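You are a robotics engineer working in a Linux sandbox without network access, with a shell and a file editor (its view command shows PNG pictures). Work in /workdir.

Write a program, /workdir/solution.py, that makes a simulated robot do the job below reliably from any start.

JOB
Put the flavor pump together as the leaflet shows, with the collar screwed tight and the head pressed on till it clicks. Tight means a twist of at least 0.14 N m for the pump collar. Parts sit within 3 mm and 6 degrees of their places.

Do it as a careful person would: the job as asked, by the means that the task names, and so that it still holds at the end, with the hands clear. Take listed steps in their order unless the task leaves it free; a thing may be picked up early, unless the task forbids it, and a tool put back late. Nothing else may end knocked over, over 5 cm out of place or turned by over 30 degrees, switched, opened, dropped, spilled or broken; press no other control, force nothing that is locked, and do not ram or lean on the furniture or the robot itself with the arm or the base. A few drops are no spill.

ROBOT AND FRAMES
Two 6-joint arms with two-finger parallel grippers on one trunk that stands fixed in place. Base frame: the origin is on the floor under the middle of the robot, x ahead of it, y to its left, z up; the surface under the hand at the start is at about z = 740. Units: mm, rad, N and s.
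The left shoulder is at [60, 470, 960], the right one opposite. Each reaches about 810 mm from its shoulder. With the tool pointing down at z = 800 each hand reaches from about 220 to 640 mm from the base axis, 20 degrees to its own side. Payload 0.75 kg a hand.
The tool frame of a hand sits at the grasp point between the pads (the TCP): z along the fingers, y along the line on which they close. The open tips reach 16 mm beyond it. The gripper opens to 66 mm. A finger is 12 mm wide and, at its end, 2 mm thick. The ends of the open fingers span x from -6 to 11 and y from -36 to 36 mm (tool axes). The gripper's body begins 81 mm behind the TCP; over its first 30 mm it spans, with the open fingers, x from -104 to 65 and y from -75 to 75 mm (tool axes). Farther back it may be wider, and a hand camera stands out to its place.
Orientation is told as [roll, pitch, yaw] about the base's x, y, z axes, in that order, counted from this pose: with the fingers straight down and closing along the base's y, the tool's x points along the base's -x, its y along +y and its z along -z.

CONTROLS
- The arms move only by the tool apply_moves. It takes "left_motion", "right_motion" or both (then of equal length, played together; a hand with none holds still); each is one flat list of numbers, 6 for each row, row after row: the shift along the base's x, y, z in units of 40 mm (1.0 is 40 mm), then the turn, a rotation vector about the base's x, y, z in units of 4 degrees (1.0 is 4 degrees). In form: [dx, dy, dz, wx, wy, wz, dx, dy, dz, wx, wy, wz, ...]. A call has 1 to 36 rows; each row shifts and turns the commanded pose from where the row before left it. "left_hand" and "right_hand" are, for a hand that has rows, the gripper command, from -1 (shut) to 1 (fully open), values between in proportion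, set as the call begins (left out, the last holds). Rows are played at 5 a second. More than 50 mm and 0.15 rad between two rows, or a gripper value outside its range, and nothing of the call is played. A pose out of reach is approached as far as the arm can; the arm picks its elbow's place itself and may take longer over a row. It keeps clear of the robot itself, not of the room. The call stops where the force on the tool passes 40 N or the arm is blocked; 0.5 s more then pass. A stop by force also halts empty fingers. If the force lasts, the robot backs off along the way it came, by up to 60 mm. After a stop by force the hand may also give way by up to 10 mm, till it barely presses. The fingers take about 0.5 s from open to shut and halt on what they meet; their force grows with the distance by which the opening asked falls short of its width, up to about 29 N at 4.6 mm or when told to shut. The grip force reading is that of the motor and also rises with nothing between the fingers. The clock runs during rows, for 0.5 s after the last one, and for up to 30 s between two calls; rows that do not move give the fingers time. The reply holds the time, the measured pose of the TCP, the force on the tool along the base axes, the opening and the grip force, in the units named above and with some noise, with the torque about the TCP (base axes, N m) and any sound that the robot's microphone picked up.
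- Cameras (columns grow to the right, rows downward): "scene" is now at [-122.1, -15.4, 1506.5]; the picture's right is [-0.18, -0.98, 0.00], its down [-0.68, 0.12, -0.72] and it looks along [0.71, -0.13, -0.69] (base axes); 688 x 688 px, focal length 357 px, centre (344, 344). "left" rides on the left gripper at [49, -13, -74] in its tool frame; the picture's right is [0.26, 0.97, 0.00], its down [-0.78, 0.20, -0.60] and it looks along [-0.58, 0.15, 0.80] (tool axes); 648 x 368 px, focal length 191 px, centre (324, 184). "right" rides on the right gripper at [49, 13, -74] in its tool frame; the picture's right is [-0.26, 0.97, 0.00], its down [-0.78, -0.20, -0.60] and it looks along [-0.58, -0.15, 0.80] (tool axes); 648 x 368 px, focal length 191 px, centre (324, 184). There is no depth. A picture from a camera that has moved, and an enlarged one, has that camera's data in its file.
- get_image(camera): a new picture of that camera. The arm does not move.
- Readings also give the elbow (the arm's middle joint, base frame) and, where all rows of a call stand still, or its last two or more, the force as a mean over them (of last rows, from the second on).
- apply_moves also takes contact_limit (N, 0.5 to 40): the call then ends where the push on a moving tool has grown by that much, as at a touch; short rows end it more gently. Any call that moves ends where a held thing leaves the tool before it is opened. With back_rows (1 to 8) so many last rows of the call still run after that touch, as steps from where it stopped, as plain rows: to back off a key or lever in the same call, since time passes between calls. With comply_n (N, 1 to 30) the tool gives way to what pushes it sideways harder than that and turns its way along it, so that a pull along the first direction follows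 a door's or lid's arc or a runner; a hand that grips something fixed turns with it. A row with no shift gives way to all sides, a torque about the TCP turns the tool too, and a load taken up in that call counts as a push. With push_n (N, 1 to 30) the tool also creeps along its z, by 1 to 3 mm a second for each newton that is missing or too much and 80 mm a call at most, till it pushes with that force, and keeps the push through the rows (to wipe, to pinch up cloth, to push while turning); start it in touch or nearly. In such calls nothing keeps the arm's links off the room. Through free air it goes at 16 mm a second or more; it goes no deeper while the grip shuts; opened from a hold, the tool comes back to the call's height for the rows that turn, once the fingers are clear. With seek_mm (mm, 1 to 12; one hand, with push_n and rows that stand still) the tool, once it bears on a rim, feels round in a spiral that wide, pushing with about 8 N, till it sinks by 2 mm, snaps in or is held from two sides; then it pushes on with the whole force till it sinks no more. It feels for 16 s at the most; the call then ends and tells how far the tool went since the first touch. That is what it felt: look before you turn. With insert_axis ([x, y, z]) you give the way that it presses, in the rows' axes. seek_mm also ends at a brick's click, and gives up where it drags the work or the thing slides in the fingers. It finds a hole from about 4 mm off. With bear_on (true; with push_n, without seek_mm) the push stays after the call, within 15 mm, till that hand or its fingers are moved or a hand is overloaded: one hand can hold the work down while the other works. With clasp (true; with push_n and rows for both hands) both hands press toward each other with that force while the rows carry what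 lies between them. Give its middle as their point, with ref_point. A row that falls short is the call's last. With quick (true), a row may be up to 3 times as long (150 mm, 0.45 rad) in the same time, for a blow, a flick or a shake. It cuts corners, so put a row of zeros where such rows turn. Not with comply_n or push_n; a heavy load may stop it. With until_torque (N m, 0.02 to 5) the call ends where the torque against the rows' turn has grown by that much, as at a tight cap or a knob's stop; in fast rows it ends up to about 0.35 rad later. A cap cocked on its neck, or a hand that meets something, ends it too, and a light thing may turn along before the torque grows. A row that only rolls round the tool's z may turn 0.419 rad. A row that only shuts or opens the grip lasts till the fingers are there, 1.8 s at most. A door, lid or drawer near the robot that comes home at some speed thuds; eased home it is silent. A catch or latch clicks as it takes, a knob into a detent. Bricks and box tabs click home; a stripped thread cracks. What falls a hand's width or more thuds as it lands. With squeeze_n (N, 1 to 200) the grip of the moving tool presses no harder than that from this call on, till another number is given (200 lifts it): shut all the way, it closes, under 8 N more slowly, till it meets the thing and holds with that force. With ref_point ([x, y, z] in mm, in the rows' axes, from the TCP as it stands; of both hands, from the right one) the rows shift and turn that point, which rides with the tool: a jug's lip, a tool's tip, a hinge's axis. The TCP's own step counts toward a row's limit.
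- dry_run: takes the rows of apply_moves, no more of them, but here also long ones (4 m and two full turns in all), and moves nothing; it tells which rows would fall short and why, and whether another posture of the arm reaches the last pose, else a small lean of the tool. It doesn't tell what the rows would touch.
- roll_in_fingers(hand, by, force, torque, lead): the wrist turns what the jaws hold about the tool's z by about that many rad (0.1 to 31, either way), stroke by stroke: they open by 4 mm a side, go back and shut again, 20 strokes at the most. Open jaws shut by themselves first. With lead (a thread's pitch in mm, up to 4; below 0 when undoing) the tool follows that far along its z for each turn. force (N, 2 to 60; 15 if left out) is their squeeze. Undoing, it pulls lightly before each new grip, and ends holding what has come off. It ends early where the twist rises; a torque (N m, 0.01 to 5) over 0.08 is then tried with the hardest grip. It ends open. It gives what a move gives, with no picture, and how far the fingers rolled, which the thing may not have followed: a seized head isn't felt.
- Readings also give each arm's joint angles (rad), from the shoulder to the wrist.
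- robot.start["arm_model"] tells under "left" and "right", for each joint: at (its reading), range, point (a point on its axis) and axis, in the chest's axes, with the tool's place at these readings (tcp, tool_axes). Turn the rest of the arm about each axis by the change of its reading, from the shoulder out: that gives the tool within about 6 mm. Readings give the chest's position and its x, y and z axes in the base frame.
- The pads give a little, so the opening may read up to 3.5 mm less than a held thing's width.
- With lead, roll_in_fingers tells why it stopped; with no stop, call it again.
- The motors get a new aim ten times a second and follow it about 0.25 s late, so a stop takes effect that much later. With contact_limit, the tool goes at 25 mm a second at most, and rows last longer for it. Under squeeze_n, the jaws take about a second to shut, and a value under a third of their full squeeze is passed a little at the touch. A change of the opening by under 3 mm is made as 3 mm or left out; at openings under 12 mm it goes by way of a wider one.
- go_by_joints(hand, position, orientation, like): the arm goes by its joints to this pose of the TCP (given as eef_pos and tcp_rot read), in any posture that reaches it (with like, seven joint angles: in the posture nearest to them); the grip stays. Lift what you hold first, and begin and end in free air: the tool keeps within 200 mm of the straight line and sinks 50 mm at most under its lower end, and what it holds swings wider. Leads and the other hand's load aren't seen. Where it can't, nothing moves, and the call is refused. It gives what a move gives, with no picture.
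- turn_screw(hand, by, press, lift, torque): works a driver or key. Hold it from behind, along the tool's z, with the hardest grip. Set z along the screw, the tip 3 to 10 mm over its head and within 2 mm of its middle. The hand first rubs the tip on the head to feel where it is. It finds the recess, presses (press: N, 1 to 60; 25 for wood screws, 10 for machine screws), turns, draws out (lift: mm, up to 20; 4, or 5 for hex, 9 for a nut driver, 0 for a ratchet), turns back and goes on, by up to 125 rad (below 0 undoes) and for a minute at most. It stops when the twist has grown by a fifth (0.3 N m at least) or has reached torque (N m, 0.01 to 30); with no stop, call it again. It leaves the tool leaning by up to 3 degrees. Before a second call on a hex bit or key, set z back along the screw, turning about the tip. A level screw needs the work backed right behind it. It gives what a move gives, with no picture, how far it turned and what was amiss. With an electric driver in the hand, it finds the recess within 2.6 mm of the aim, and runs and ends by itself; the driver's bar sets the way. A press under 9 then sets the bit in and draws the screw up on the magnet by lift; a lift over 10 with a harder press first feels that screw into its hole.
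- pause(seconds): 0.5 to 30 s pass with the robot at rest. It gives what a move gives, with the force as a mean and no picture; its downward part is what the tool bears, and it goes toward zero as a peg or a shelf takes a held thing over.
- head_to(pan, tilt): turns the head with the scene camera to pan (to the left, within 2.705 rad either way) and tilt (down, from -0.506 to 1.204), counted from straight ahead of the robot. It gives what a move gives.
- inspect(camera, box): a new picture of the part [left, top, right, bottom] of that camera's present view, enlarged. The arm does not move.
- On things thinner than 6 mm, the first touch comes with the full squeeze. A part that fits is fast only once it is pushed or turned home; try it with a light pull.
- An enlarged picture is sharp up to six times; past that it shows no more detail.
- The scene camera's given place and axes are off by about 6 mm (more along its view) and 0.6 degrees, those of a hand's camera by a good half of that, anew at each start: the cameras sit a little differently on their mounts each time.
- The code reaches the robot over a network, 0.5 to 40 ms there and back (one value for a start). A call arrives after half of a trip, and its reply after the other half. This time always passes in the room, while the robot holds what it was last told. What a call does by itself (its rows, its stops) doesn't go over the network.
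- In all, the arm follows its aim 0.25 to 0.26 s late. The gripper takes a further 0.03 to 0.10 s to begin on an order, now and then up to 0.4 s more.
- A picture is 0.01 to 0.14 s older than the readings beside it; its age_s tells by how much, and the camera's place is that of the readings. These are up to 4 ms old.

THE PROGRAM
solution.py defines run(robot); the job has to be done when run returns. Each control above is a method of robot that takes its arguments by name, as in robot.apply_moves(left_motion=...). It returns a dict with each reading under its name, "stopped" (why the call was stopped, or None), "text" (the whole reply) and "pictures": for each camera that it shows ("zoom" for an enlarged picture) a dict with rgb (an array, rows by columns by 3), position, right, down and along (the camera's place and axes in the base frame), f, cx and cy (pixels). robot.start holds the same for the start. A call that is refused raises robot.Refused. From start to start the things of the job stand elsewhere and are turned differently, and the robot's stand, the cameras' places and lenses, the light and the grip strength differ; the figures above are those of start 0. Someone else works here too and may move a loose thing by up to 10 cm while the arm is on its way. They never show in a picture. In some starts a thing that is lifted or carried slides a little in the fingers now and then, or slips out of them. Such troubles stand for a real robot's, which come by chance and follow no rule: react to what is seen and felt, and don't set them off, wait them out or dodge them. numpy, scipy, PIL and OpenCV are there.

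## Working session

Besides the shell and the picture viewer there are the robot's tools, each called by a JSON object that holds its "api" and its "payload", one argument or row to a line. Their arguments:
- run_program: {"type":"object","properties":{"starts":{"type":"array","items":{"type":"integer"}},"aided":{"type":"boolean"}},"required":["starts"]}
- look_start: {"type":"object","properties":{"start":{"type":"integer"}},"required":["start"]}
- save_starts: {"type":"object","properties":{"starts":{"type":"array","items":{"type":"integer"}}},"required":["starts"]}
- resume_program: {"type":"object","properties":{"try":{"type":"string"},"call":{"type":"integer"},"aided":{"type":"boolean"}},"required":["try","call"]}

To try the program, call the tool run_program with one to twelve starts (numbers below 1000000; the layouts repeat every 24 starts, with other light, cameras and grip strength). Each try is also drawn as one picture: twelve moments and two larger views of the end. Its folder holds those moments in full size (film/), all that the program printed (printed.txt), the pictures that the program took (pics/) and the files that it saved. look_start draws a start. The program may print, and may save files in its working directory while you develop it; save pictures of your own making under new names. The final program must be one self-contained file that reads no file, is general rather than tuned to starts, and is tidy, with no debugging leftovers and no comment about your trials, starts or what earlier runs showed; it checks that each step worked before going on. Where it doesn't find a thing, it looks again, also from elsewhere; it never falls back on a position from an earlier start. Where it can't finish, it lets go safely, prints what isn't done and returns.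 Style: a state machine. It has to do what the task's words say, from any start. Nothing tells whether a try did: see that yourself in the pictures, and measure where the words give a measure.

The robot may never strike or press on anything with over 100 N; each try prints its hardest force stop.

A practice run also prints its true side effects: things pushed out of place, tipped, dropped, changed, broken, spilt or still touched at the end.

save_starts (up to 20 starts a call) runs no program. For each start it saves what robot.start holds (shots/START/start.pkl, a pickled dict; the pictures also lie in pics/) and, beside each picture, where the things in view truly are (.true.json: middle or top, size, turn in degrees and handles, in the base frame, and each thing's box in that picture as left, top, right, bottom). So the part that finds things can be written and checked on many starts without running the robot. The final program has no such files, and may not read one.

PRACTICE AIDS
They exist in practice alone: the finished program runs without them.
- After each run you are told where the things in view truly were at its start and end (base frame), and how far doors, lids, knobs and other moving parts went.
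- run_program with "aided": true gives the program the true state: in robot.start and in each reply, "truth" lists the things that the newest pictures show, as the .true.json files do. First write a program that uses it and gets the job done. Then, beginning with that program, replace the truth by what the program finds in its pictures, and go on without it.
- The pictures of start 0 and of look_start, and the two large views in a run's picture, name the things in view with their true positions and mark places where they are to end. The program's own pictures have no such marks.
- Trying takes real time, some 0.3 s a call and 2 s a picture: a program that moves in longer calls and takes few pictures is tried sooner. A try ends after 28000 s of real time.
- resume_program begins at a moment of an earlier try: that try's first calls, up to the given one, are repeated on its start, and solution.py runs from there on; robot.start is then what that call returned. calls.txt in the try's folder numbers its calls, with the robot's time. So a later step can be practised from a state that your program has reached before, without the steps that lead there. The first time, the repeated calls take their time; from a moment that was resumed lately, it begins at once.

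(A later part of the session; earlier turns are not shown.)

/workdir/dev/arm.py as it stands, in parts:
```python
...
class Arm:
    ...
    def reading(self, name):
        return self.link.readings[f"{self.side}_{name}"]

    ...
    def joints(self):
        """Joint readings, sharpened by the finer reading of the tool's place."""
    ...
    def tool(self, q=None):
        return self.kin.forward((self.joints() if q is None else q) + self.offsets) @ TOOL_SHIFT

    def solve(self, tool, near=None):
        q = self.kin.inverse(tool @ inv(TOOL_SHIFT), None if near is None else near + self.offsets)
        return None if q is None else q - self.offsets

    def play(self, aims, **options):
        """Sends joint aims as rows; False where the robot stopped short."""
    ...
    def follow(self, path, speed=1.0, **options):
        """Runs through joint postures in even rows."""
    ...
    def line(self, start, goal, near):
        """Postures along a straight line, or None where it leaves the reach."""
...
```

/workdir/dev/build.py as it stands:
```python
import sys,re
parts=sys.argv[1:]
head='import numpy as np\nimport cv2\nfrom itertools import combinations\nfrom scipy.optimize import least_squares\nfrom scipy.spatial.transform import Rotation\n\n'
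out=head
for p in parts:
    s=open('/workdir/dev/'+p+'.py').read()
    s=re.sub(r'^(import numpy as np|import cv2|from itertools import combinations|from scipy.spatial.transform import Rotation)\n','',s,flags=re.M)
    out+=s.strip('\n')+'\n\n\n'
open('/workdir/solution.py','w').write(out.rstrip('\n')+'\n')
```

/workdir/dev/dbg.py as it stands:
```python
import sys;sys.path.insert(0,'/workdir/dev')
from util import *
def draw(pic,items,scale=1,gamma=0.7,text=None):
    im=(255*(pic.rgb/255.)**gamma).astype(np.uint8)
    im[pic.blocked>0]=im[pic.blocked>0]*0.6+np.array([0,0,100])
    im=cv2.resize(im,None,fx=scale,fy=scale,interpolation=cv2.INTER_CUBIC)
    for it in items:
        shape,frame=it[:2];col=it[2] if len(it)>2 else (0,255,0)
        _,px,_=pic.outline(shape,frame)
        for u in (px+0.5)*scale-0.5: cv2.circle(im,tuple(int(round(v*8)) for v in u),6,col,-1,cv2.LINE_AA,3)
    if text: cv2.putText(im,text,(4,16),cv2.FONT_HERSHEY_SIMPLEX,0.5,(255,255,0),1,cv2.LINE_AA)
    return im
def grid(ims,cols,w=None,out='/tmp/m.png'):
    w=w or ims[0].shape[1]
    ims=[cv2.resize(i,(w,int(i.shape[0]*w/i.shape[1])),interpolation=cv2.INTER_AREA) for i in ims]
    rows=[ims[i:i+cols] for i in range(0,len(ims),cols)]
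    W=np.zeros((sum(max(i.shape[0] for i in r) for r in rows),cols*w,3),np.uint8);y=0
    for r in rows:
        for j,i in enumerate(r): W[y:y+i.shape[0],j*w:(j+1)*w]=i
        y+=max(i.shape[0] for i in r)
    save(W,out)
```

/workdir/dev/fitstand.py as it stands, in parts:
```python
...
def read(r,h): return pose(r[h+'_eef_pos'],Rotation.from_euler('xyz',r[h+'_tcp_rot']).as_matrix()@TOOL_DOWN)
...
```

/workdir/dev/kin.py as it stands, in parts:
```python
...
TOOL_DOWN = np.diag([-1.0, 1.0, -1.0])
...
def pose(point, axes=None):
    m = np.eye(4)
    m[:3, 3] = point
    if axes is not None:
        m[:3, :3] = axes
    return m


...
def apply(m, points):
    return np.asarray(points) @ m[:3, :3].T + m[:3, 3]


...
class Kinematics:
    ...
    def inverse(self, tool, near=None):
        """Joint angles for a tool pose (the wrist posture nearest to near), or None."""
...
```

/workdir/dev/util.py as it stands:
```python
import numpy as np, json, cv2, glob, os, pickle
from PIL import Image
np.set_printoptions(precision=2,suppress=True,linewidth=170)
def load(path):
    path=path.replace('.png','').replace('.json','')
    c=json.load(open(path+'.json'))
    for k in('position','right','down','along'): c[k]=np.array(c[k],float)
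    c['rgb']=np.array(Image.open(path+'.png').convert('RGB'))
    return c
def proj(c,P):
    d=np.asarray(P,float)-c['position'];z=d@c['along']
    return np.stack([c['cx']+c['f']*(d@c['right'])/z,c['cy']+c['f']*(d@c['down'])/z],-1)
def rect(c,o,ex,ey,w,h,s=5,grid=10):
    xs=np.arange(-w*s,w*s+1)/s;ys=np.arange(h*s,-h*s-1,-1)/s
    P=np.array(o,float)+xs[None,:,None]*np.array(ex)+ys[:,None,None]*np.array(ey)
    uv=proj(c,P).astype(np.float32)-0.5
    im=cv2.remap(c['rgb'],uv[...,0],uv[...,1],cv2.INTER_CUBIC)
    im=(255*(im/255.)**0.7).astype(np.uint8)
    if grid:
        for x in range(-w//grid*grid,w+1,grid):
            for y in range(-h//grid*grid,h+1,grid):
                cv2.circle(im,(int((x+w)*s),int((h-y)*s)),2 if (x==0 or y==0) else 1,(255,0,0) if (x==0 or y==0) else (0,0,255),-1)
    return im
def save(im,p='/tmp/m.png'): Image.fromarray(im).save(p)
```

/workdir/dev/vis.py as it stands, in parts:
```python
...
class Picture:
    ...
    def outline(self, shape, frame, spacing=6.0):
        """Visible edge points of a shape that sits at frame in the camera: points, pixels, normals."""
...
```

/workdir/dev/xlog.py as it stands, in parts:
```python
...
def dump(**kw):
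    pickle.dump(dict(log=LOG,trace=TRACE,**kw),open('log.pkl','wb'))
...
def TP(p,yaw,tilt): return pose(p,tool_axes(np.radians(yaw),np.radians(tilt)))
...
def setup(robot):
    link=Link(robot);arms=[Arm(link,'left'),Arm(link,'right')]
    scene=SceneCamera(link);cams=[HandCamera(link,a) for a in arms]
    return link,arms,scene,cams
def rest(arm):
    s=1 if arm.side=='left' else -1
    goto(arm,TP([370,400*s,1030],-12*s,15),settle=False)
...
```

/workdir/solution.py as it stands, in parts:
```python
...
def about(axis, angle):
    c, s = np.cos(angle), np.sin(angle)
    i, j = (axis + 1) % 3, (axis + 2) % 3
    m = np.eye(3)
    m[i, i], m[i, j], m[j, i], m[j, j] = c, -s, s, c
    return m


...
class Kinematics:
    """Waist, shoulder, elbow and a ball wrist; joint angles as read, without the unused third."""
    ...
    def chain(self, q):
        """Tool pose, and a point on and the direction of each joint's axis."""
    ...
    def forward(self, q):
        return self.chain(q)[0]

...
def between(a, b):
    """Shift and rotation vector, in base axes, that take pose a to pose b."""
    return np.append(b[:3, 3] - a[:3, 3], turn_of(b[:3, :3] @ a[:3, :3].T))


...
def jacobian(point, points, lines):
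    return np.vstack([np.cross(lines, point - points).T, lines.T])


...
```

```bash
cd /workdir; python3 - <<'E'
import pickle,numpy as np
np.set_printoptions(precision=1,suppress=True,linewidth=200,formatter={'float':lambda v:'%6.1f'%v})
d=pickle.load(open('runs/010_start0/log.pkl','rb'));tr=d['trace']
def show(a,b):
    for i in range(a,b):
        s,q,aim,lag,miss,step=tr[i]
        dq=(tr[i+1][1]-q)*1e3;l=(tr[i+1][2]-tr[i+1][1])*1e3
        print(miss[:3],'st',step*1e3,'dq',dq,'aim-q',l)
show(26,37);print();show(55,66);print();show(103,114)
E
```

```text
[  -2.7    1.1    3.6] st [   0.0  -11.4    0.0   40.2   12.9  -32.0] dq [   0.3  -10.2    3.7    7.3    1.3   -9.5] aim-q [   4.5  -17.7  -15.8   -1.2   13.2    3.5]
[  -1.8    0.8   -0.2] st [   0.0   -2.2    0.0   24.3    5.9  -14.3] dq [  -0.6   -0.3    0.7   33.4    1.9  -22.5] aim-q [   5.4  -19.6  -12.8  -10.2   17.3   11.6]
[   0.2   -0.7    1.2] st [   0.0   -2.2    0.0   -7.0    2.4    5.4] dq [   0.3   -3.0   -1.3  -18.0    6.1   21.1] aim-q [   4.5  -18.9  -10.8   -3.2   13.6    4.9]
[  -0.6    0.9   -1.0] st [   0.0    0.0    0.0   12.3   -0.7  -16.5] dq [   0.2   -1.1    4.0    8.9  -10.3  -16.9] aim-q [   4.6   -5.8  -16.1    4.3   16.2   -3.7]
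[  -0.1   -0.7   -0.6] st [   0.0    0.0    0.0   -4.3    3.2    7.6] dq [   0.2    0.2    0.2   -7.6   10.0   16.0] aim-q [   4.5   -7.1  -12.3    3.6   16.5   -3.1]
[   0.7    1.1    0.1] st [   0.0    0.0    0.0    1.6   -7.0   -6.4] dq [  -0.1   -0.2    2.3    9.0   -9.2  -16.7] aim-q [   4.9   -6.7  -14.4    0.2   11.8   -1.9]
[   0.8   -0.4    0.3] st [   0.0    0.0    0.0  -10.8   -1.8   13.3] dq [   0.5    0.1    3.2  -13.5   -2.7   15.7] aim-q [   4.2   -7.0  -15.2   -1.2   12.7    4.7]
[   0.8    0.2    0.8] st [   0.0    0.0    0.0   -6.5   -4.1    7.1] dq [  -0.2   -0.7    1.3    1.6   -1.7   -2.3] aim-q [   4.9   -6.2  -13.4   -9.3   10.3   14.0]
[   1.0    0.1    0.8] st [   0.0    0.0    0.0   -9.3   -4.5   10.3] dq [   0.3   -0.1   -0.1   -7.2    0.4    8.3] aim-q [   4.5   -6.8  -12.0  -11.4    5.3   16.1]
[   0.7    0.4    0.5] st [   0.0    0.0    0.0   -3.4   -4.4    3.5] dq [  -0.3    0.4    4.9  -20.1  -14.1   23.8] aim-q [   5.1   -7.3  -17.0    5.4   15.1   -4.2]
[  -0.5    0.4    0.6] st [   0.0    0.0   -8.2   25.5   14.9  -28.4] dq [  -0.3   -0.6    0.8   48.0   14.7  -54.5] aim-q [   5.0   -6.3  -29.1  -13.1   22.3   12.8]

[  -1.2   -3.8   -5.6] st [   0.0   21.0    0.0   53.0   -9.9  -47.4] dq [   1.2   15.5    1.2  -14.4   -5.5   13.4] aim-q [   6.7   26.6   -9.7   26.3   -8.2  -16.8]
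[   0.2   -2.5   -1.3] st [   0.0    0.0    0.0   81.7   -4.8  -73.6] dq [   0.5    0.2   -0.3   43.8   -0.4  -40.0] aim-q [   7.4   14.5   -8.2   64.2  -12.6  -50.5]
[   0.5   -1.6   -0.9] st [   0.0    4.7    0.0   21.4   -7.5  -17.4] dq [  -0.8    5.5    0.8   73.0   -4.2  -63.9] aim-q [   8.8   25.8   -9.3   12.6  -15.9   -3.9]
[   1.3    1.5    1.4] st [  10.2    0.0    0.0  -17.5  -16.4   20.3] dq [   9.0    0.3   -0.5    4.4  -13.0    5.3] aim-q [  11.7   13.5   -8.0  -13.3  -19.4   20.1]
[   0.5    0.4    0.5] st [   0.0    0.0    0.0  -20.7   -1.6   13.0] dq [  -0.2   -0.9    1.1  -46.6   -4.3   38.0] aim-q [   9.4   14.7   -9.7   12.6  -16.6   -5.0]
[  -0.4   -0.2   -0.3] st [   0.0    0.0    0.0   13.5    1.9  -12.4] dq [   1.0   -0.2    0.2    0.3    3.6   -8.8] aim-q [   8.1   14.0   -8.7   29.8  -11.3  -17.6]
[   0.4   -0.7   -0.1] st [   0.0    0.0    0.0   17.1   -3.1   -6.7] dq [   6.0    0.6   -0.4   62.5   -8.8  -42.5] aim-q [   3.1   13.2   -8.1  -15.5  -12.6   18.2]
[   0.5    0.2    0.1] st [  -4.2    0.0    0.0  -32.7    3.7   24.2] dq [  -1.3   -1.0    0.4  -34.5    5.2   28.3] aim-q [   3.6   14.8   -8.9  -17.7   -7.0   23.0]
[   0.7   -0.9   -0.2] st [  -5.9    0.0    0.0  -14.7    2.3    9.8] dq [  -5.3   -0.1    0.0  -11.3    5.3    6.4] aim-q [   3.0   13.9   -8.5  -21.2  -10.1   26.4]
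[   0.6   -0.3    0.1] st [   0.0    0.0    0.0    0.0   -3.8    0.0] dq [  -1.2   -1.3    1.0  -32.5  -10.1   28.6] aim-q [   6.8   15.0   -9.5   13.4  -10.7   -6.7]
[  -1.3    0.0   -1.2] st [   0.0    0.0    0.0   17.7    7.1  -14.1] dq [  -4.3   -0.4    0.1  -23.3   12.7   15.5] aim-q [   9.9   14.2   -8.7   23.9   -9.3  -12.3]

[  -0.0   -0.5    2.5] st [   7.5  -10.1   14.0  -29.1  -19.6   27.4] dq [   0.6   -1.4    3.5   -2.5   -7.9    3.1] aim-q [   9.4  -20.7   18.5  -28.7  -15.2   28.7]
[  -0.5   -0.2    2.3] st [   6.9   -4.5    0.0  -27.6    2.5   25.3] dq [   6.3    0.0    0.1  -19.8    0.7   15.0] aim-q [  10.0  -25.2   10.4  -36.5   -6.4   39.0]
[   0.3    0.7    2.4] st [   0.0   -4.4    0.0   -5.2    1.9    8.3] dq [   0.4    0.1   -1.0   -0.5    1.7    6.7] aim-q [   7.0  -29.7   11.5  -41.2   -6.2   40.5]
[   0.4    0.8    2.2] st [   0.0   -4.1    0.0   -6.4    1.5    3.2] dq [  -0.1   -0.6    1.3  -18.4    0.9   16.2] aim-q [   7.4  -33.2    9.2  -29.2   -5.7   27.4]
[  -0.6   -1.6    2.5] st [   0.0   -4.1    0.0   12.2   -1.2  -12.9] dq [   0.3   -4.3   -1.9   20.0    2.4  -26.1] aim-q [   7.1  -32.9   12.4  -32.9  -16.2   31.7]
[   0.7    1.0   -0.7] st [   0.0    0.0    0.0   -9.0   -0.6   13.7] dq [  -0.4   -1.1    1.8   -4.8  -10.3   16.0] aim-q [   7.8  -19.9    8.7  -41.1   -6.5   38.4]
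[  -0.9    0.9   -1.6] st [   0.0    1.4    0.0   -2.4    6.9   -3.5] dq [   0.2    0.4   -0.8  -11.4   11.4   -2.4] aim-q [   7.2   -8.0   11.2  -32.1   -4.0   28.3]
[  -0.1   -1.2   -0.6] st [   0.0    1.3    0.0    7.9   -3.5    0.0] dq [  -0.2   -0.2    3.0    9.3   -2.4   -0.3] aim-q [   7.6   -6.4    7.5  -29.5  -12.1   33.1]
[   0.8   -0.4    0.2] st [   0.0    0.0    0.0   -0.5   -5.1    0.0] dq [   0.4    0.3   -0.8    3.1   -4.3   -1.2] aim-q [   7.0  -18.7   11.3  -37.1  -13.0   33.9]
[   0.3    0.6   -0.3] st [   0.0    0.0    0.0   -5.1    0.0    0.0] dq [  -0.5   -0.6    6.4   -5.3   -6.3    1.1] aim-q [   7.9  -17.8    4.1  -37.0   -3.1   31.7]
[   0.2   -0.5    1.1] st [   0.0   -1.5    0.0    2.5   -2.3    0.0] dq [   0.2   -2.7    5.4    3.9   -6.7    2.6] aim-q [   7.2  -29.3    5.1  -34.4   -8.5   30.1]
```

```bash
cd /workdir; sed -n '/^def run/,$p' runs/009_start0/solution.py; python3 - <<'E'
import pickle
r=pickle.load(open('/workdir/runs/009_start0/rec.pkl','rb'));print(type(r),len(r));print(r[3])
E
```

```text
def run(robot):
    L=Arm(robot,'left');R=Arm(robot,'right')
    L.joint(TP([300,330,960],-30,10))
    rec=[]
    def note(tag,pic=False):
        rec.append((tag,R.cmd.copy(),R.read(),R.q,R.r['clock'],R.r['right_wrist_force']))
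        if pic: R.snap(tag=tag);LOG[-1]['i']=len(rec)-1
    P=TP([540,-35,900],42,33)
    R.joint(P);note('first',1)
    f=np.array([.743,.669,0]);l=np.array([-.669,.743,0])
    for i in range(6): R.play([R.cmd],hold=2);note('zero',1)
    for i in range(4): R.r=robot.pause(seconds=2);note('pause',1)
    for name,d in(('z',-UP),('f',f),('l',l)):
        for s in(1,-1):
            for i in range(8): R.by(d*s,hold=2);note(name+str(s),1)
    for i in range(6):
        R.by(UP*25+l*5,hold=1);R.line(P,step=3,hold=2);note('rep',1)
    pickle.dump(rec,open('rec.pkl','wb'));dump()
<class 'list'> 65
('zero', array([[-6.23253693e-01, -6.69130606e-01,  4.04745681e-01,
         5.40000000e+02],
       [-5.61180146e-01,  7.43144825e-01,  3.64434648e-01,
        -3.50000000e+01],
       [-5.44639035e-01, -5.43498305e-18, -8.38670568e-01,
         9.00000000e+02],
       [ 0.00000000e+00,  0.00000000e+00,  0.00000000e+00,
         1.00000000e+00]]), array([[-6.34004722e-01, -6.68983250e-01,  3.87942552e-01,
         5.37400000e+02],
       [-5.62831147e-01,  7.43195769e-01,  3.61774998e-01,
        -3.94000000e+01],
       [-5.30338677e-01,  1.10209059e-02, -8.47714237e-01,
         8.94100000e+02],
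       [ 0.00000000e+00,  0.00000000e+00,  0.00000000e+00,
         1.00000000e+00]]), array([ 0.731,  0.744,  1.086,  0.016,  0.754, -0.009]), 10.9, [-2.9, -2.8, 1.4])
```

```bash
cd /workdir/dev; cat > x11.py <<'E'
def run(robot):
    link,arms,scene,cams=setup(robot);L,R=arms
    rest(L);rec=[]
    def note(tag):
        rec.append(dict(tag=tag,aim=R.aim.copy(),q=R.joints(),qr=np.delete(R.reading('joint angles'),2),t=link.readings['clock'],F=R.reading('wrist_force'),M=R.reading('torque'),Fm=link.readings.get('right_mean force')))
    for k,P in enumerate([TP([540,-35,930],42,30),TP([570,-20,930],42,52),TP([560,-40,930],70,45)]):
        q=R.solve(P)
        if k==0:
            r=link('go_by_joints',hand='right',position=P[:3,3].tolist(),orientation=Rotation.from_matrix(P[:3,:3]@TOOL_DOWN.T).as_euler('xyz').tolist())
            print(r['text'][:200]);R.aim=R.kin.inverse(P)
        else: R.follow([q])
        note((k,'first'));print(q,R.joints()-R.aim)
        for i in range(4): R.play([R.aim]*3);note((k,'hold'))
        s=np.array([1,2,2,2,1.5,-2])*1e-3
        for n,w in((12,1),(24,-1),(24,1),(12,-1)):
            for i in range(n): R.play([R.aim+w*s]*3);note((k,'ramp'))
        for i in range(3): link('pause',seconds=3);note((k,'pause'))
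    pickle.dump(rec,open('rec.pkl','wb'))
E
python3 build.py kin vis arm shapes eyes xlog x11
cat > plot.py <<'E'
import numpy as np,cv2
COL=[(200,0,0),(0,140,0),(0,0,220),(200,120,0),(160,0,160),(0,150,150),(0,0,0)]
def plot(series,title='',w=420,h=260,dots=True):
    im=np.full((h,w,3),255,np.uint8)
    X=np.concatenate([s[0] for s in series]);Y=np.concatenate([s[1] for s in series])
    x0,x1,y0,y1=X.min(),X.max(),Y.min(),Y.max();x1+=1e-9;y1+=1e-9
    P=lambda x,y:(int(40+(x-x0)/(x1-x0)*(w-50)),int(h-20-(y-y0)/(y1-y0)*(h-40)))
    for lo,hi,ax in((x0,x1,0),(y0,y1,1)):
        st=10**np.floor(np.log10((hi-lo)/2.5));st*=[m for m in(1,2,5,10) if (hi-lo)/st/m<9][0]
        for v in np.arange(np.ceil(lo/st),hi/st)*st:
            a,b=(P(v,y0),P(v,y1)) if ax==0 else (P(x0,v),P(x1,v))
            cv2.line(im,a,b,(150,150,150) if abs(v)<1e-9 else (225,225,225));cv2.putText(im,'%g'%round(v,6),(a[0]-8,h-6) if ax==0 else (2,a[1]+4),0,0.35,(0,0,0))
    for k,(x,y) in enumerate(series):
        p=[P(a,b) for a,b in zip(x,y)];cv2.polylines(im,[np.array(p)],False,COL[k%7],1,cv2.LINE_AA)
        if dots:
            for a in p: cv2.circle(im,a,1,COL[k%7],-1)
    cv2.putText(im,title,(45,13),0,0.45,(0,0,0));return im
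E
```

```text
(no output)
```

{"api": "run_program", "payload": {
  "starts": [0],
  "aided": true
}}

```text
start 0: the program ran to its end; ended at 301 s after 241 calls; force stops 0; side effects: none; picture: runs/011_start0/film.png
truly, at the start (base frame, mm): pump stand middle [537.0, 1.0, 755.0], turned -89.0 degrees; square pump jar middle [621.0, 121.0, 792.0], turned -82.0 degrees; pump barrel middle [565.0, -218.0, 801.0], turned -62.0 degrees; return spring middle [589.0, -262.0, 781.0], turned -62.0 degrees; pump plunger middle [610.0, -302.0, 800.0], turned -62.0 degrees; dose ring middle [406.0, -75.0, 747.0], turned -78.0 degrees; dosing cup middle [458.0, 155.0, 766.0], turned -104.0 degrees; pump collar middle [537.0, 179.0, 757.0], turned -117.0 degrees; pump head middle [383.0, -293.0, 754.0], turned -10.0 degrees; hub cap middle [468.0, 445.0, 748.0], turned -90.0 degrees; drying block middle [598.0, -279.0, 757.0], turned -62.0 degrees; crank grip middle [543.0, 460.0, 760.0], turned -90.0 degrees; wing nut middle [463.0, 515.0, 750.0], turned -20.0 degrees
truly, at the end (base frame, mm): pump stand middle [537.0, 1.0, 755.0], turned -89.0 degrees; square pump jar middle [621.0, 121.0, 792.0], turned -82.0 degrees; pump barrel middle [565.0, -218.0, 801.0], turned -62.0 degrees; return spring middle [589.0, -262.0, 781.0], turned -62.0 degrees; pump plunger middle [610.0, -302.0, 800.0], turned -62.0 degrees; dose ring middle [406.0, -75.0, 747.0], turned -78.0 degrees; dosing cup middle [458.0, 155.0, 766.0], turned -104.0 degrees; pump collar middle [537.0, 179.0, 757.0], turned -117.0 degrees; pump head middle [383.0, -293.0, 754.0], turned -10.0 degrees; flavor pump leaflet middle [804.0, -91.0, 873.0], turned -92.0 degrees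; drying block middle [598.0, -279.0, 757.0], turned -62.0 degrees; hub cap middle [468.0, 445.0, 748.0], turned -90.0 degrees; wing nut middle [463.0, 515.0, 750.0], turned -20.0 degrees; crank grip middle [543.0, 460.0, 760.0], turned -90.0 degrees; wing nut middle [463.0, 590.0, 750.0], turned -70.0 degrees; churn crank middle [545.0, 562.0, 754.0], turned -85.0 degrees
clock: 6.7
left_eef_pos: [373.0, 396.2, 1030.0]
left_tcp_rot: [-0.016, -0.248, -0.207]
left_wrist_force: [2.4, -0.8, 0.4]
left_torque: [0.01, 0.09, -0.02]
left_finger_gap: 66.0
left_grasp_force: 0.1
l
[ 0.74  0.77  0.91 -0.    0.94  0.  ] [-0.    0.01  0.02 -0.    0.01  0.01]
[ 0.72  0.71  1.19  0.03  0.34 -0.04] [ 0.    0.04 -0.   -0.    0.01 -0.  ]
[ 0.58  0.76  1.03  0.64  0.78 -0.97] [ 0.    0.01  0.02 -0.   -0.01 -0.  ]
```

```bash
cd /workdir; cat > /tmp/a.py <<'E'
import sys;sys.path.insert(0,'/workdir/dev');sys.path.insert(0,'/workdir')
from dbg import *;from plot import *
import solution as S
rec=pickle.load(open('runs/011_start0/rec.pkl','rb'))
kin=S.Kinematics(pickle.load(open('shots/0/start.pkl','rb'))['arm_model']['right'],np.array([0,0,960.]))
ims=[];im2=[]
for k in range(3):
    R=[r for r in rec if r['tag'][0]==k]
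    A=np.array([r['aim'] for r in R]);Q=np.array([r['q'] for r in R]);n=np.arange(len(R))
    tau=[]
    for r in R:
        T,p,l=kin.chain(r['q']);J=S.jacobian(T[:3,3],p,l);tau.append(J[:3].T@np.array(r['Fm'] if r['Fm'] is not None else r['F'])/1000+J[3:].T@r['M'])
    tau=np.array(tau)
    for j in range(6):
        ims.append(plot([(n,(A[:,j]-A[0,j])*1e3),(n,(Q[:,j]-A[0,j])*1e3),(n,(A[:,j]-Q[:,j])*1e3)],f'post {k} joint {j}',w=300,h=230))
        im2.append(plot([((A[:,j]-Q[:,j])*1e3,tau[:,j])],f'tau post {k} joint {j}',w=300,h=200))
grid(ims+im2,6)
E
python3 /tmp/a.py
```

```text
(no output)
```

View /tmp/m.png

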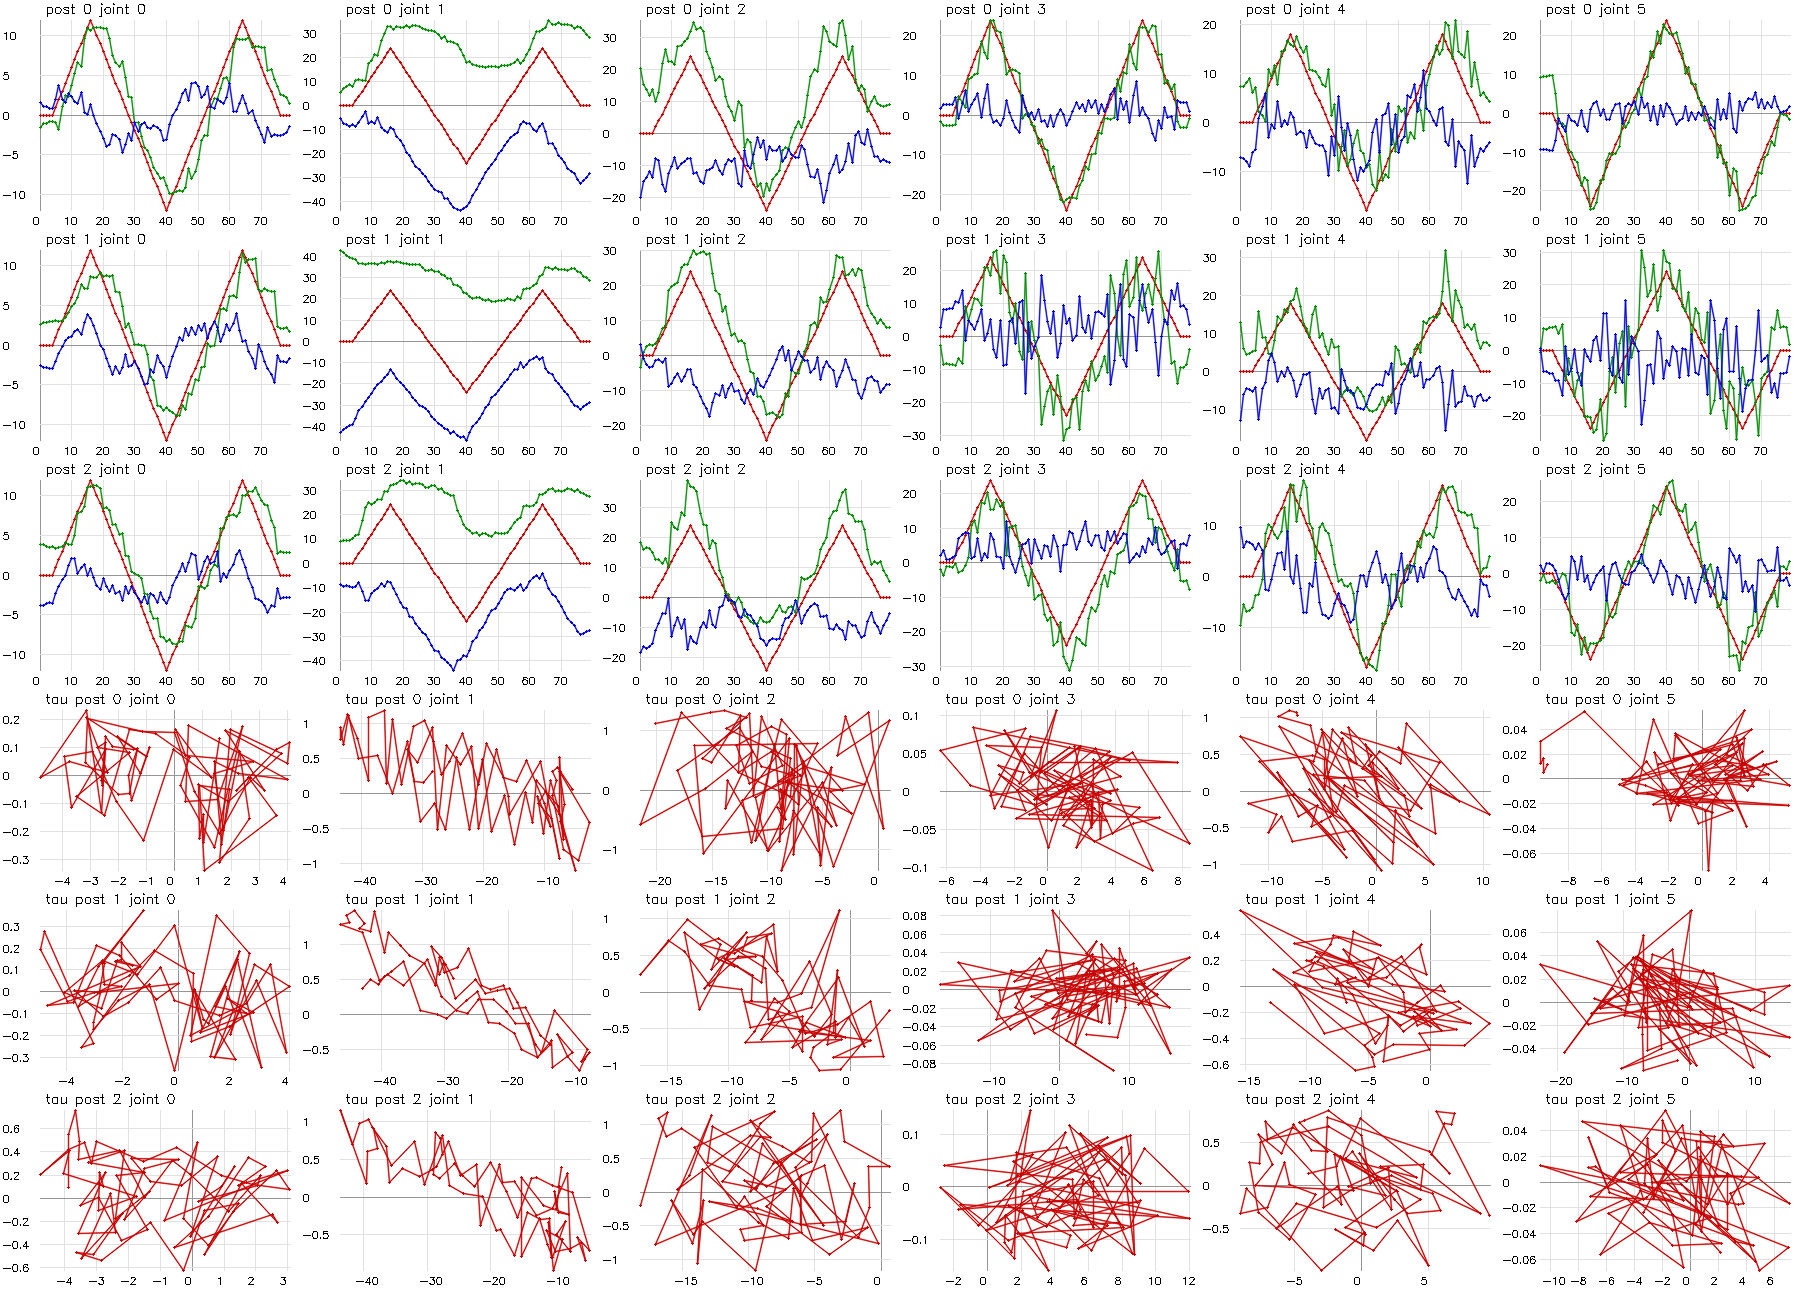

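```bash
cd /workdir; cat > /tmp/a.py <<'E'
import sys;sys.path.insert(0,'/workdir/dev');sys.path.insert(0,'/workdir')
from dbg import *;from plot import *
import solution as S
np.set_printoptions(formatter={'float':lambda v:'%6.1f'%v})
rec=pickle.load(open('runs/011_start0/rec.pkl','rb'))
kin=S.Kinematics(pickle.load(open('shots/0/start.pkl','rb'))['arm_model']['right'],np.array([0,0,960.]))
for k in(0,1):
  R=[r for r in rec if r['tag'][0]==k]
  for r in R[:12]+R[-3:]:
    print(r['tag'][1][:4],(r['qr']-R[0]['aim'])*1e3,(r['q']-r['qr'])*1e3,S.between(kin.forward(r['aim']),kin.forward(r['q']))[:3],r['F'],r['M'])
E
python3 /tmp/a.py
```

```text
firs [  -1.8    6.5   17.8   -0.6    8.7    7.3] [   0.3   -1.2    2.3   -0.9   -1.4    2.0] [  -3.4   -4.8  -12.1] [-4.3, -3.6, 0.4] [-0.03, 0.07, 0.0]
hold [  -1.8    8.5   11.8   -2.6    8.7    7.3] [   0.8   -1.2    3.3    0.0   -1.3    2.2] [  -2.8   -4.0  -11.4] [-3.9, -4.3, -0.6] [-0.03, 0.05, 0.0]
hold [  -1.8    8.5   11.8   -2.6    8.7    7.3] [   0.8   -0.7    2.0    0.0   -0.6    2.2] [  -2.7   -3.9  -11.3] [-3.6, -3.3, 0.6] [-0.04, 0.07, -0.01]
hold [  -1.8   10.5   10.8   -2.6    8.7    7.3] [   1.0   -1.8    1.1   -0.0    0.4    2.3] [  -2.6   -3.7  -11.2] [-3.4, -2.6, 0.0] [-0.06, 0.08, -0.01]
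hold [  -1.8   10.5   10.8   -2.6    8.7    7.3] [   1.0   -2.5    2.9   -0.1   -2.6    2.4] [  -2.5   -3.6  -11.2] [-3.2, -2.9, -0.4] [-0.02, 0.09, -0.01]
ramp [   0.2   10.5   10.8   -2.6    8.7    4.3] [  -1.1    0.2   -0.9    0.3   -1.6    0.7] [  -0.9   -3.4   -9.3] [-1.9, -1.8, 1.1] [-0.06, 0.1, -0.05]
ramp [   0.2   10.5   11.8    2.4    3.7   -1.7] [  -1.9    0.3    0.8    2.4   -1.5   -0.8] [   0.1   -3.0   -7.7] [1.5, 1.8, 1.6] [-0.1, 0.07, 0.01]
ramp [   1.2   11.5   20.8    2.4    1.7   -2.7] [  -0.1   -1.1    1.1    0.8   -0.3    0.1] [  -1.1   -3.3   -8.8] [2.4, 1.8, 1.3] [-0.05, 0.07, -0.01]
ramp [   1.2   11.5   22.8    2.4    1.7   -6.7] [   1.2   -1.0    3.3   -0.6   -1.5    3.4] [  -0.9   -3.5   -8.2] [-2.1, -2.3, 0.9] [0.06, -0.11, -0.01]
ramp [   1.2   17.5   22.8    9.4   12.7  -11.7] [   1.2   -0.1   -0.3   -0.3   -2.0    2.3] [  -1.4   -3.8  -10.0] [-3.6, -2.4, 0.2] [0.01, -0.03, -0.02]
ramp [   3.2   18.5   22.8    9.4   10.7  -11.7] [   0.5    0.2   -0.3    0.0   -1.3    1.6] [  -0.7   -3.2   -8.4] [-0.6, -0.3, 0.3] [-0.09, 0.09, 0.02]
ramp [   5.2   20.5   22.8    9.4   12.7  -13.7] [   0.1    0.8   -1.3    0.8   -0.9    1.8] [  -0.5   -2.8   -7.7] [-3.3, -2.8, 0.5] [0.08, -0.09, 0.01]
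paus [   1.2   31.5    8.8   -0.6    5.7   -2.7] [   1.3   -0.3   -0.5   -2.5    0.4    2.4] [  -3.8   -2.0  -24.0] [2.7, 2.2, -0.6] [-0.1, -0.01, 0.04]
paus [   1.2   31.5    8.8   -0.6    5.7   -2.7] [   1.1   -1.7   -0.0   -2.4   -0.6    2.1] [  -3.6   -2.0  -23.2] [2.0, 2.2, -0.5] [-0.05, 0.02, 0.01]
paus [   1.2   29.5    8.8   -0.6    5.7   -2.7] [   0.3   -1.2    0.3   -0.2   -1.4    1.0] [  -3.4   -2.0  -22.3] [1.5, 1.8, 0.0] [-0.09, 0.02, 0.0]
firs [   3.8   43.4   -3.5   -4.9   15.8    1.5] [  -1.1   -0.5    0.3    2.1   -2.9   -2.2] [  -3.3   -0.6  -29.9] [4.8, 4.5, -0.6] [-0.08, 0.12, 0.01]
hold [   3.8   41.4    2.5   -8.9    6.8    6.5] [  -0.9    0.2   -1.7    0.6   -0.8    0.1] [  -3.1   -0.8  -29.7] [5.0, 5.3, -1.1] [-0.05, 0.07, 0.02]
hold [   3.8   39.4    2.5   -8.9    4.8    6.5] [  -0.9    1.0    0.0    0.7   -0.3   -0.0] [  -3.2   -0.9  -29.4] [5.6, 3.7, -0.6] [-0.08, 0.08, 0.02]
hold [   3.8   39.4    3.5   -8.9    4.8    6.5] [  -0.7    0.0   -0.2    0.3   -0.1    0.4] [  -3.4   -0.9  -29.1] [4.8, 3.5, -1.0] [-0.05, 0.08, 0.02]
hold [   3.8   38.4    3.5   -8.9    4.8    6.5] [  -0.7    0.6   -0.4    0.3    0.5    0.5] [  -3.4   -0.9  -28.8] [3.7, 3.1, -1.2] [-0.05, 0.13, -0.03]
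ramp [   3.8   38.4    3.5   -8.9    4.8    6.5] [  -0.6    0.0   -0.1    0.1    0.7    0.7] [  -2.4   -1.1  -26.1] [3.9, 3.2, -0.6] [-0.03, 0.03, -0.01]
ramp [   3.8   38.4    3.5   -6.9   15.8    4.5] [  -0.7   -1.6    1.6    0.3   -0.2    0.6] [  -2.6   -2.3  -24.7] [1.8, 2.2, -1.0] [-0.08, 0.09, 0.0]
ramp [   3.8   38.4    7.5   -8.9    9.8    8.5] [  -0.6   -1.8    0.4    0.8   -0.8   -0.6] [  -1.4   -2.3  -22.3] [2.9, 2.4, -0.3] [0.1, -0.06, -0.04]
ramp [   3.8   38.4    7.5    5.1    9.8   -5.5] [  -0.3   -2.3    1.2    3.9   -0.9   -3.8] [  -1.3   -1.5  -19.9] [2.5, 2.3, -0.6] [0.04, -0.11, -0.01]
ramp [   3.8   38.4   17.5    7.1    6.8   -5.5] [   0.3   -2.0    1.1   -2.2   -2.2    2.9] [  -1.7   -2.8  -21.2] [2.3, 1.2, 0.0] [0.09, -0.04, -0.01]
ramp [   4.8   36.4   19.5    5.1    6.8   -4.5] [   0.2    0.4    0.4    3.1   -2.7   -1.8] [  -1.3   -2.5  -19.5] [2.6, 1.4, 0.5] [-0.04, 0.1, 0.01]
ramp [   4.8   36.4   19.5   12.1    9.8  -14.5] [   0.5   -0.0    0.8   -0.4   -1.7    0.4] [  -1.0   -2.6  -17.5] [0.8, 0.4, 0.4] [-0.01, -0.08, 0.01]
paus [   1.8   31.4    7.5   -9.9    8.8    6.5] [   0.3   -0.8    1.8    0.5   -1.1    0.6] [  -3.9   -2.3  -26.1] [0.7, 1.0, -1.4] [0.05, -0.11, 0.0]
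paus [   1.8   31.4    7.5   -6.9    8.8    4.5] [   0.5   -1.5    0.6   -1.4   -1.3    2.4] [  -3.8   -1.9  -25.1] [1.8, 1.6, -0.2] [-0.08, 0.0, 0.02]
paus [   1.8   29.4    7.5   -6.9    8.8    4.5] [  -0.1   -0.7    0.7    3.1   -2.1   -2.8] [  -3.6   -1.9  -24.2] [2.6, 1.6, -1.3] [-0.07, -0.02, 0.0]
```

```bash
cd /workdir; cat > /tmp/a.py <<'E'
import sys;sys.path.insert(0,'/workdir/dev');sys.path.insert(0,'/workdir')
from dbg import *;from plot import *
import solution as S
rec=pickle.load(open('runs/011_start0/rec.pkl','rb'))
kin=S.Kinematics(pickle.load(open('shots/0/start.pkl','rb'))['arm_model']['right'],np.array([0,0,960.]))
ims=[]
for k in range(3):
    R=[r for r in rec if r['tag'][0]==k]
    A=np.array([r['aim'] for r in R]);Q=np.array([r['q'] for r in R]);Qr=np.array([r['qr'] for r in R]);n=np.arange(len(R))
    B=S.about(2,A[0,0]);T0=kin.forward(A[0])
    a=np.array([B.T@S.between(T0,kin.forward(q))[:3] for q in A]);m=np.array([B.T@S.between(T0,kin.forward(q))[:3] for q in Q])
    for j,nm in enumerate(('radial','lateral')):
        ims.append(plot([(n,a[:,j]),(n,m[:,j]),(n,a[:,j]-m[:,j])],f'post {k} {nm}',w=450,h=280))
    for j in(2,4): ims.append(plot([(n,(A[:,j]-A[0,j])*1e3),(n,(Qr[:,j]-A[0,j])*1e3)],f'post {k} raw joint {j}',w=450,h=280))
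grid(ims,4)
E
python3 /tmp/a.py
```

```text
(no output)
```

View /tmp/m.png

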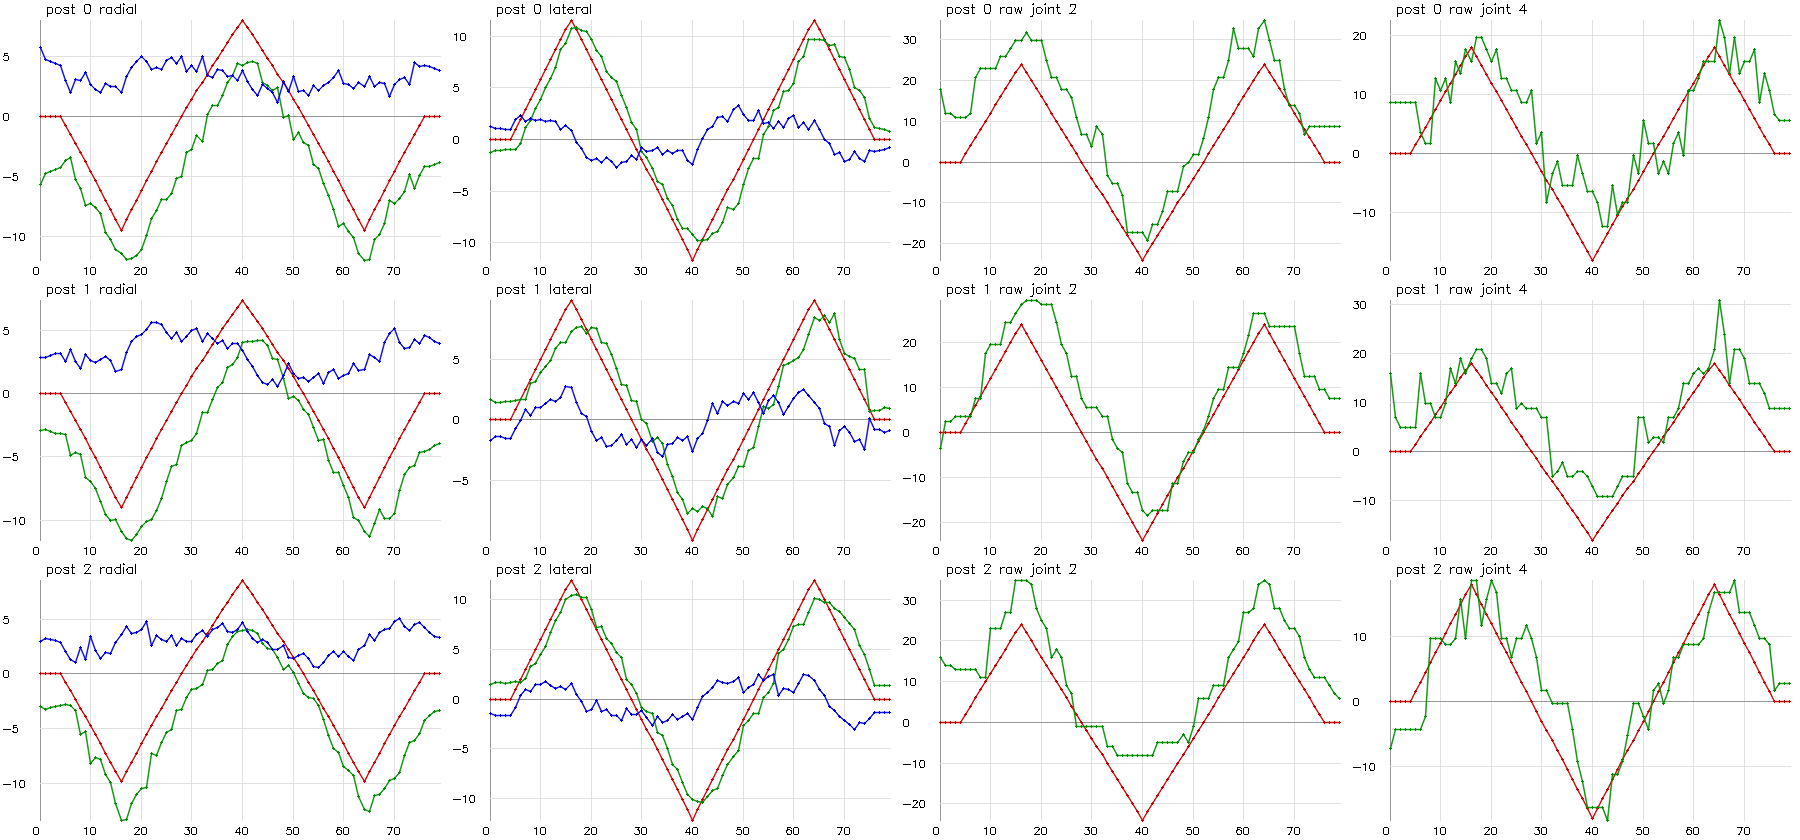

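```bash
cd /workdir/dev; cat > x12.py <<'E'
def run(robot):
    link,arms,scene,cams=setup(robot);L,R=arms
    rest(L);rng=np.random.default_rng(0);out={}
    point=np.array([25,0,25.])
    targets=[TP([560+rng.uniform(-30,30),-40+rng.uniform(-30,30),930+rng.uniform(-10,20)],42+rng.uniform(-30,30),rng.uniform(35,50)) for i in range(8)]
    for name,band,gain in(('S1',[0,15,0,0,0,0],0.9),('S2',[2,15,2,0,0,0],0.8),('S3',[2,15,2,0,0,0],0.8),('S4',[2,15,2,0,0,0],0.5)):
        band=np.array(band)*1e-3;E=[];way=np.zeros(6)
        for P in targets:
            q=R.solve(P);q0=R.joints();way=np.where(abs(q-q0)>0.01,np.sign(q-q0),way)
            R.follow([q+way*band]);e=[]
            for i in range(10):
                qn=R.joints();tool=R.tool(qn)
                miss=between(tool@pose(point),P@pose(point));e.append(miss)
                slack=np.array([.3,.3,1.5,.015,.015,.015])
                J=jacobian(apply(tool,point),*R.kin.chain(qn+R.offsets)[1:])/slack[:,None]
                act=np.ones(6,bool);m=miss/slack
                if abs(miss[2])<1.5: act[1]=False
                if name in('S3','S4'):
                    if np.hypot(*miss[:2])<1.5 and np.abs(miss[3:]).max()<0.02: act[0]=False
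                m[3:]*=0.5
                s=J[:,act];step=np.zeros(6);step[act]=np.linalg.solve(s.T@s+np.eye(act.sum())/0.03**2,s.T@m)
                new=np.where(abs(step)>2e-4,np.sign(step),way);new[1]=np.sign(step[1])
                g=gain if np.hypot(*miss[:2])<1.5 else 0.9
                R.play([R.aim+g*step+(new-way)*band]*2);way=new
            R.lag=R.aim-R.joints()-way*band
            E.append(e)
        E=np.array(E);out[name]=E
        print(name,'h',np.sqrt((E[:,:,:2]**2).sum(2).mean(0)),'z',np.sqrt((E[:,:,2]**2).mean(0)),'rot',np.sqrt((E[:,-3:,3:]**2).mean())*1e3,'lag',R.lag*1e3,'p',(np.abs(E[:,3:,:2]).max(2)<0.3).mean())
    pickle.dump(out,open('rec.pkl','wb'))
E
python3 build.py kin vis arm shapes eyes xlog x12
```

```text
(no output)
```

{"api": "run_program", "payload": {
  "starts": [1],
  "aided": true
}}

```text
start 1: the program ran to its end; ended at 403 s after 353 calls; force stops 0; side effects: none; picture: runs/012_start1/film.png
truly, at the start (base frame, mm): pump stand middle [500.0, -46.0, 755.0], turned -112.0 degrees; square pump jar middle [580.0, 109.0, 792.0], turned -79.0 degrees; pump barrel middle [572.0, -201.0, 801.0], turned -59.0 degrees; return spring middle [598.0, -244.0, 781.0], turned -59.0 degrees; pump plunger middle [621.0, -282.0, 800.0], turned -59.0 degrees; dose ring middle [347.0, -132.0, 747.0], turned -117.0 degrees; dosing cup middle [490.0, 106.0, 766.0], turned -90.0 degrees; pump collar middle [547.0, 199.0, 757.0], turned -126.0 degrees; pump head middle [419.0, -275.0, 754.0], turned 6.0 degrees; drying block middle [608.0, -261.0, 757.0], turned -59.0 degrees; hub cap middle [468.0, 445.0, 748.0], turned -90.0 degrees
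truly, at the end (base frame, mm): pump stand middle [500.0, -46.0, 755.0], turned -112.0 degrees; square pump jar middle [580.0, 109.0, 792.0], turned -79.0 degrees; pump barrel middle [572.0, -201.0, 801.0], turned -59.0 degrees; return spring middle [598.0, -244.0, 781.0], turned -59.0 degrees; pump plunger middle [621.0, -282.0, 800.0], turned -59.0 degrees; dose ring middle [347.0, -132.0, 747.0], turned -117.0 degrees; dosing cup middle [490.0, 106.0, 766.0], turned -90.0 degrees; pump collar middle [547.0, 199.0, 757.0], turned -126.0 degrees; pump head middle [419.0, -275.0, 754.0], turned 6.0 degrees; flavor pump leaflet middle [801.0, -58.0, 873.0], turned -91.0 degrees; drying block middle [608.0, -261.0, 757.0], turned -59.0 degrees; hub cap middle [468.0, 445.0, 748.0], turned -90.0 degrees; wing nut middle [463.0, 515.0, 750.0], turned -20.0 degrees; crank grip middle [543.0, 460.0, 760.0], turned -90.0 degrees; wing nut middle [463.0, 590.0, 750.0], turned -70.0 degrees; churn crank middle [545.0, 562.0, 754.0], turned -85.0 degrees
S1 h [4.58 1.25 1.24 1.36 1.26 0.97 1.17 1.36 1.03 1.21] z [7.22 1.64 1.82 1.73 1.34 1.2  1.5  0.85 0.63 1.3 ] rot 5.023853540190969 lag [  2.15 -23.27   4.25 -22.11  -9.79  13.49] p 0.10714285714285714
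S2 h [2.4  1.62 1.1  0.84 0.94 1.17 0.94 1.03 0.83 0.99] z [3.68 3.96 1.86 0.96 1.19 0.82 0.76 1.06 1.12 0.75] rot 4.6597450518513215 lag [  3.65 -16.91  -0.67 -20.16  -4.49  11.83] p 0.125
S3 h [2.99 1.78 1.4  1.27 1.32 1.28 1.12 0.96 0.79 1.21] z [3.71 1.04 1.15 1.3  1.1  1.78 0.92 0.98 0.65 1.11] rot 6.06382930978902 lag [  0.92 -21.16   5.98 -13.18  -7.65   9.05] p 0.07142857142857142
S4 h [2.48 1.2  0.91 0.89 0.77 0.83 0.58 0.73 0.64 1.08] z [3.31 1.51 1.72 0.82 0.95 1.07 0.78 0.93 0.98 0.79] rot 5.8179040472236565 lag [  1.61 -20.28  -0.59 -15.24 -13.59   8.87] p 0.25
```

```bash
cd /workdir; cat > dev/dbg.py <<'E'
import sys,os,pickle,glob,json
import numpy as np,cv2
from PIL import Image
from itertools import combinations
from scipy.optimize import least_squares
np.set_printoptions(precision=2,suppress=True,linewidth=170)
for _m in('kin','vis','arm','shapes','eyes'): exec(open(f'/workdir/dev/{_m}.py').read())
def save(im,p='/tmp/m.png'): Image.fromarray(im).save(p)
def topic(e):
    p=Picture(dict(rgb=e['rgb'],f=e['f'],cx=e['centre'][0]+.5,cy=e['centre'][1]+.5,position=e['pose'][:3,3],right=e['pose'][:3,0],down=e['pose'][:3,1],along=e['pose'][:3,2]))
    p.blocked=np.unpackbits(e['blocked'])[:p.blocked.size].reshape(p.blocked.shape);return p
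def draw(pic,items=(),scale=1,gamma=0.7,text=None,stretch=False,mask=True,flip=False):
    im=pic.rgb/255.
    if stretch:
        lo,hi=np.percentile(im,[stretch,99.7]);im=np.clip((im-lo)/(hi-lo),0,1)
    im=(255*im**gamma).astype(np.uint8)
    if mask: im[pic.blocked>0]=im[pic.blocked>0]*0.7+np.array([0,0,60])
    im=cv2.resize(im,None,fx=scale,fy=scale,interpolation=cv2.INTER_CUBIC)
    for it in items:
        shape,frame=it[:2];col=it[2] if len(it)>2 else (0,255,0)
        _,px,_=pic.outline(shape,frame)
        for u in (px+0.5)*scale-0.5: cv2.circle(im,tuple(int(round(v*8)) for v in u),5,col,-1,cv2.LINE_AA,3)
    if flip: im=im[::-1,::-1].copy()
    if text: cv2.putText(im,text,(4,16),cv2.FONT_HERSHEY_SIMPLEX,0.5,(255,255,0),1,cv2.LINE_AA)
    return im
def grid(ims,cols,w=None,out='/tmp/m.png'):
    w=w or ims[0].shape[1]
    ims=[cv2.resize(i,(w,int(i.shape[0]*w/i.shape[1])),interpolation=cv2.INTER_AREA) for i in ims]
    rows=[ims[i:i+cols] for i in range(0,len(ims),cols)]
    W=np.zeros((sum(max(i.shape[0] for i in r) for r in rows),cols*w,3),np.uint8);y=0
    for r in rows:
        for j,i in enumerate(r): W[y:y+i.shape[0],j*w:(j+1)*w]=i
        y+=max(i.shape[0] for i in r)
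    save(W,out)
def loadlog(run): return pickle.load(open(f'/workdir/runs/{run}/log.pkl','rb'))
E
python3 - <<'E'
import sys;sys.path.insert(0,'/workdir/dev')
from dbg import *
d=loadlog('010_start0')
ims=[draw(topic(e),text=f"{i} {e['tag']} f{e['f']:.0f}",flip=True) for i,e in enumerate(d['log'])]
grid(ims,4,450)
E
```

```text
(no output)
```

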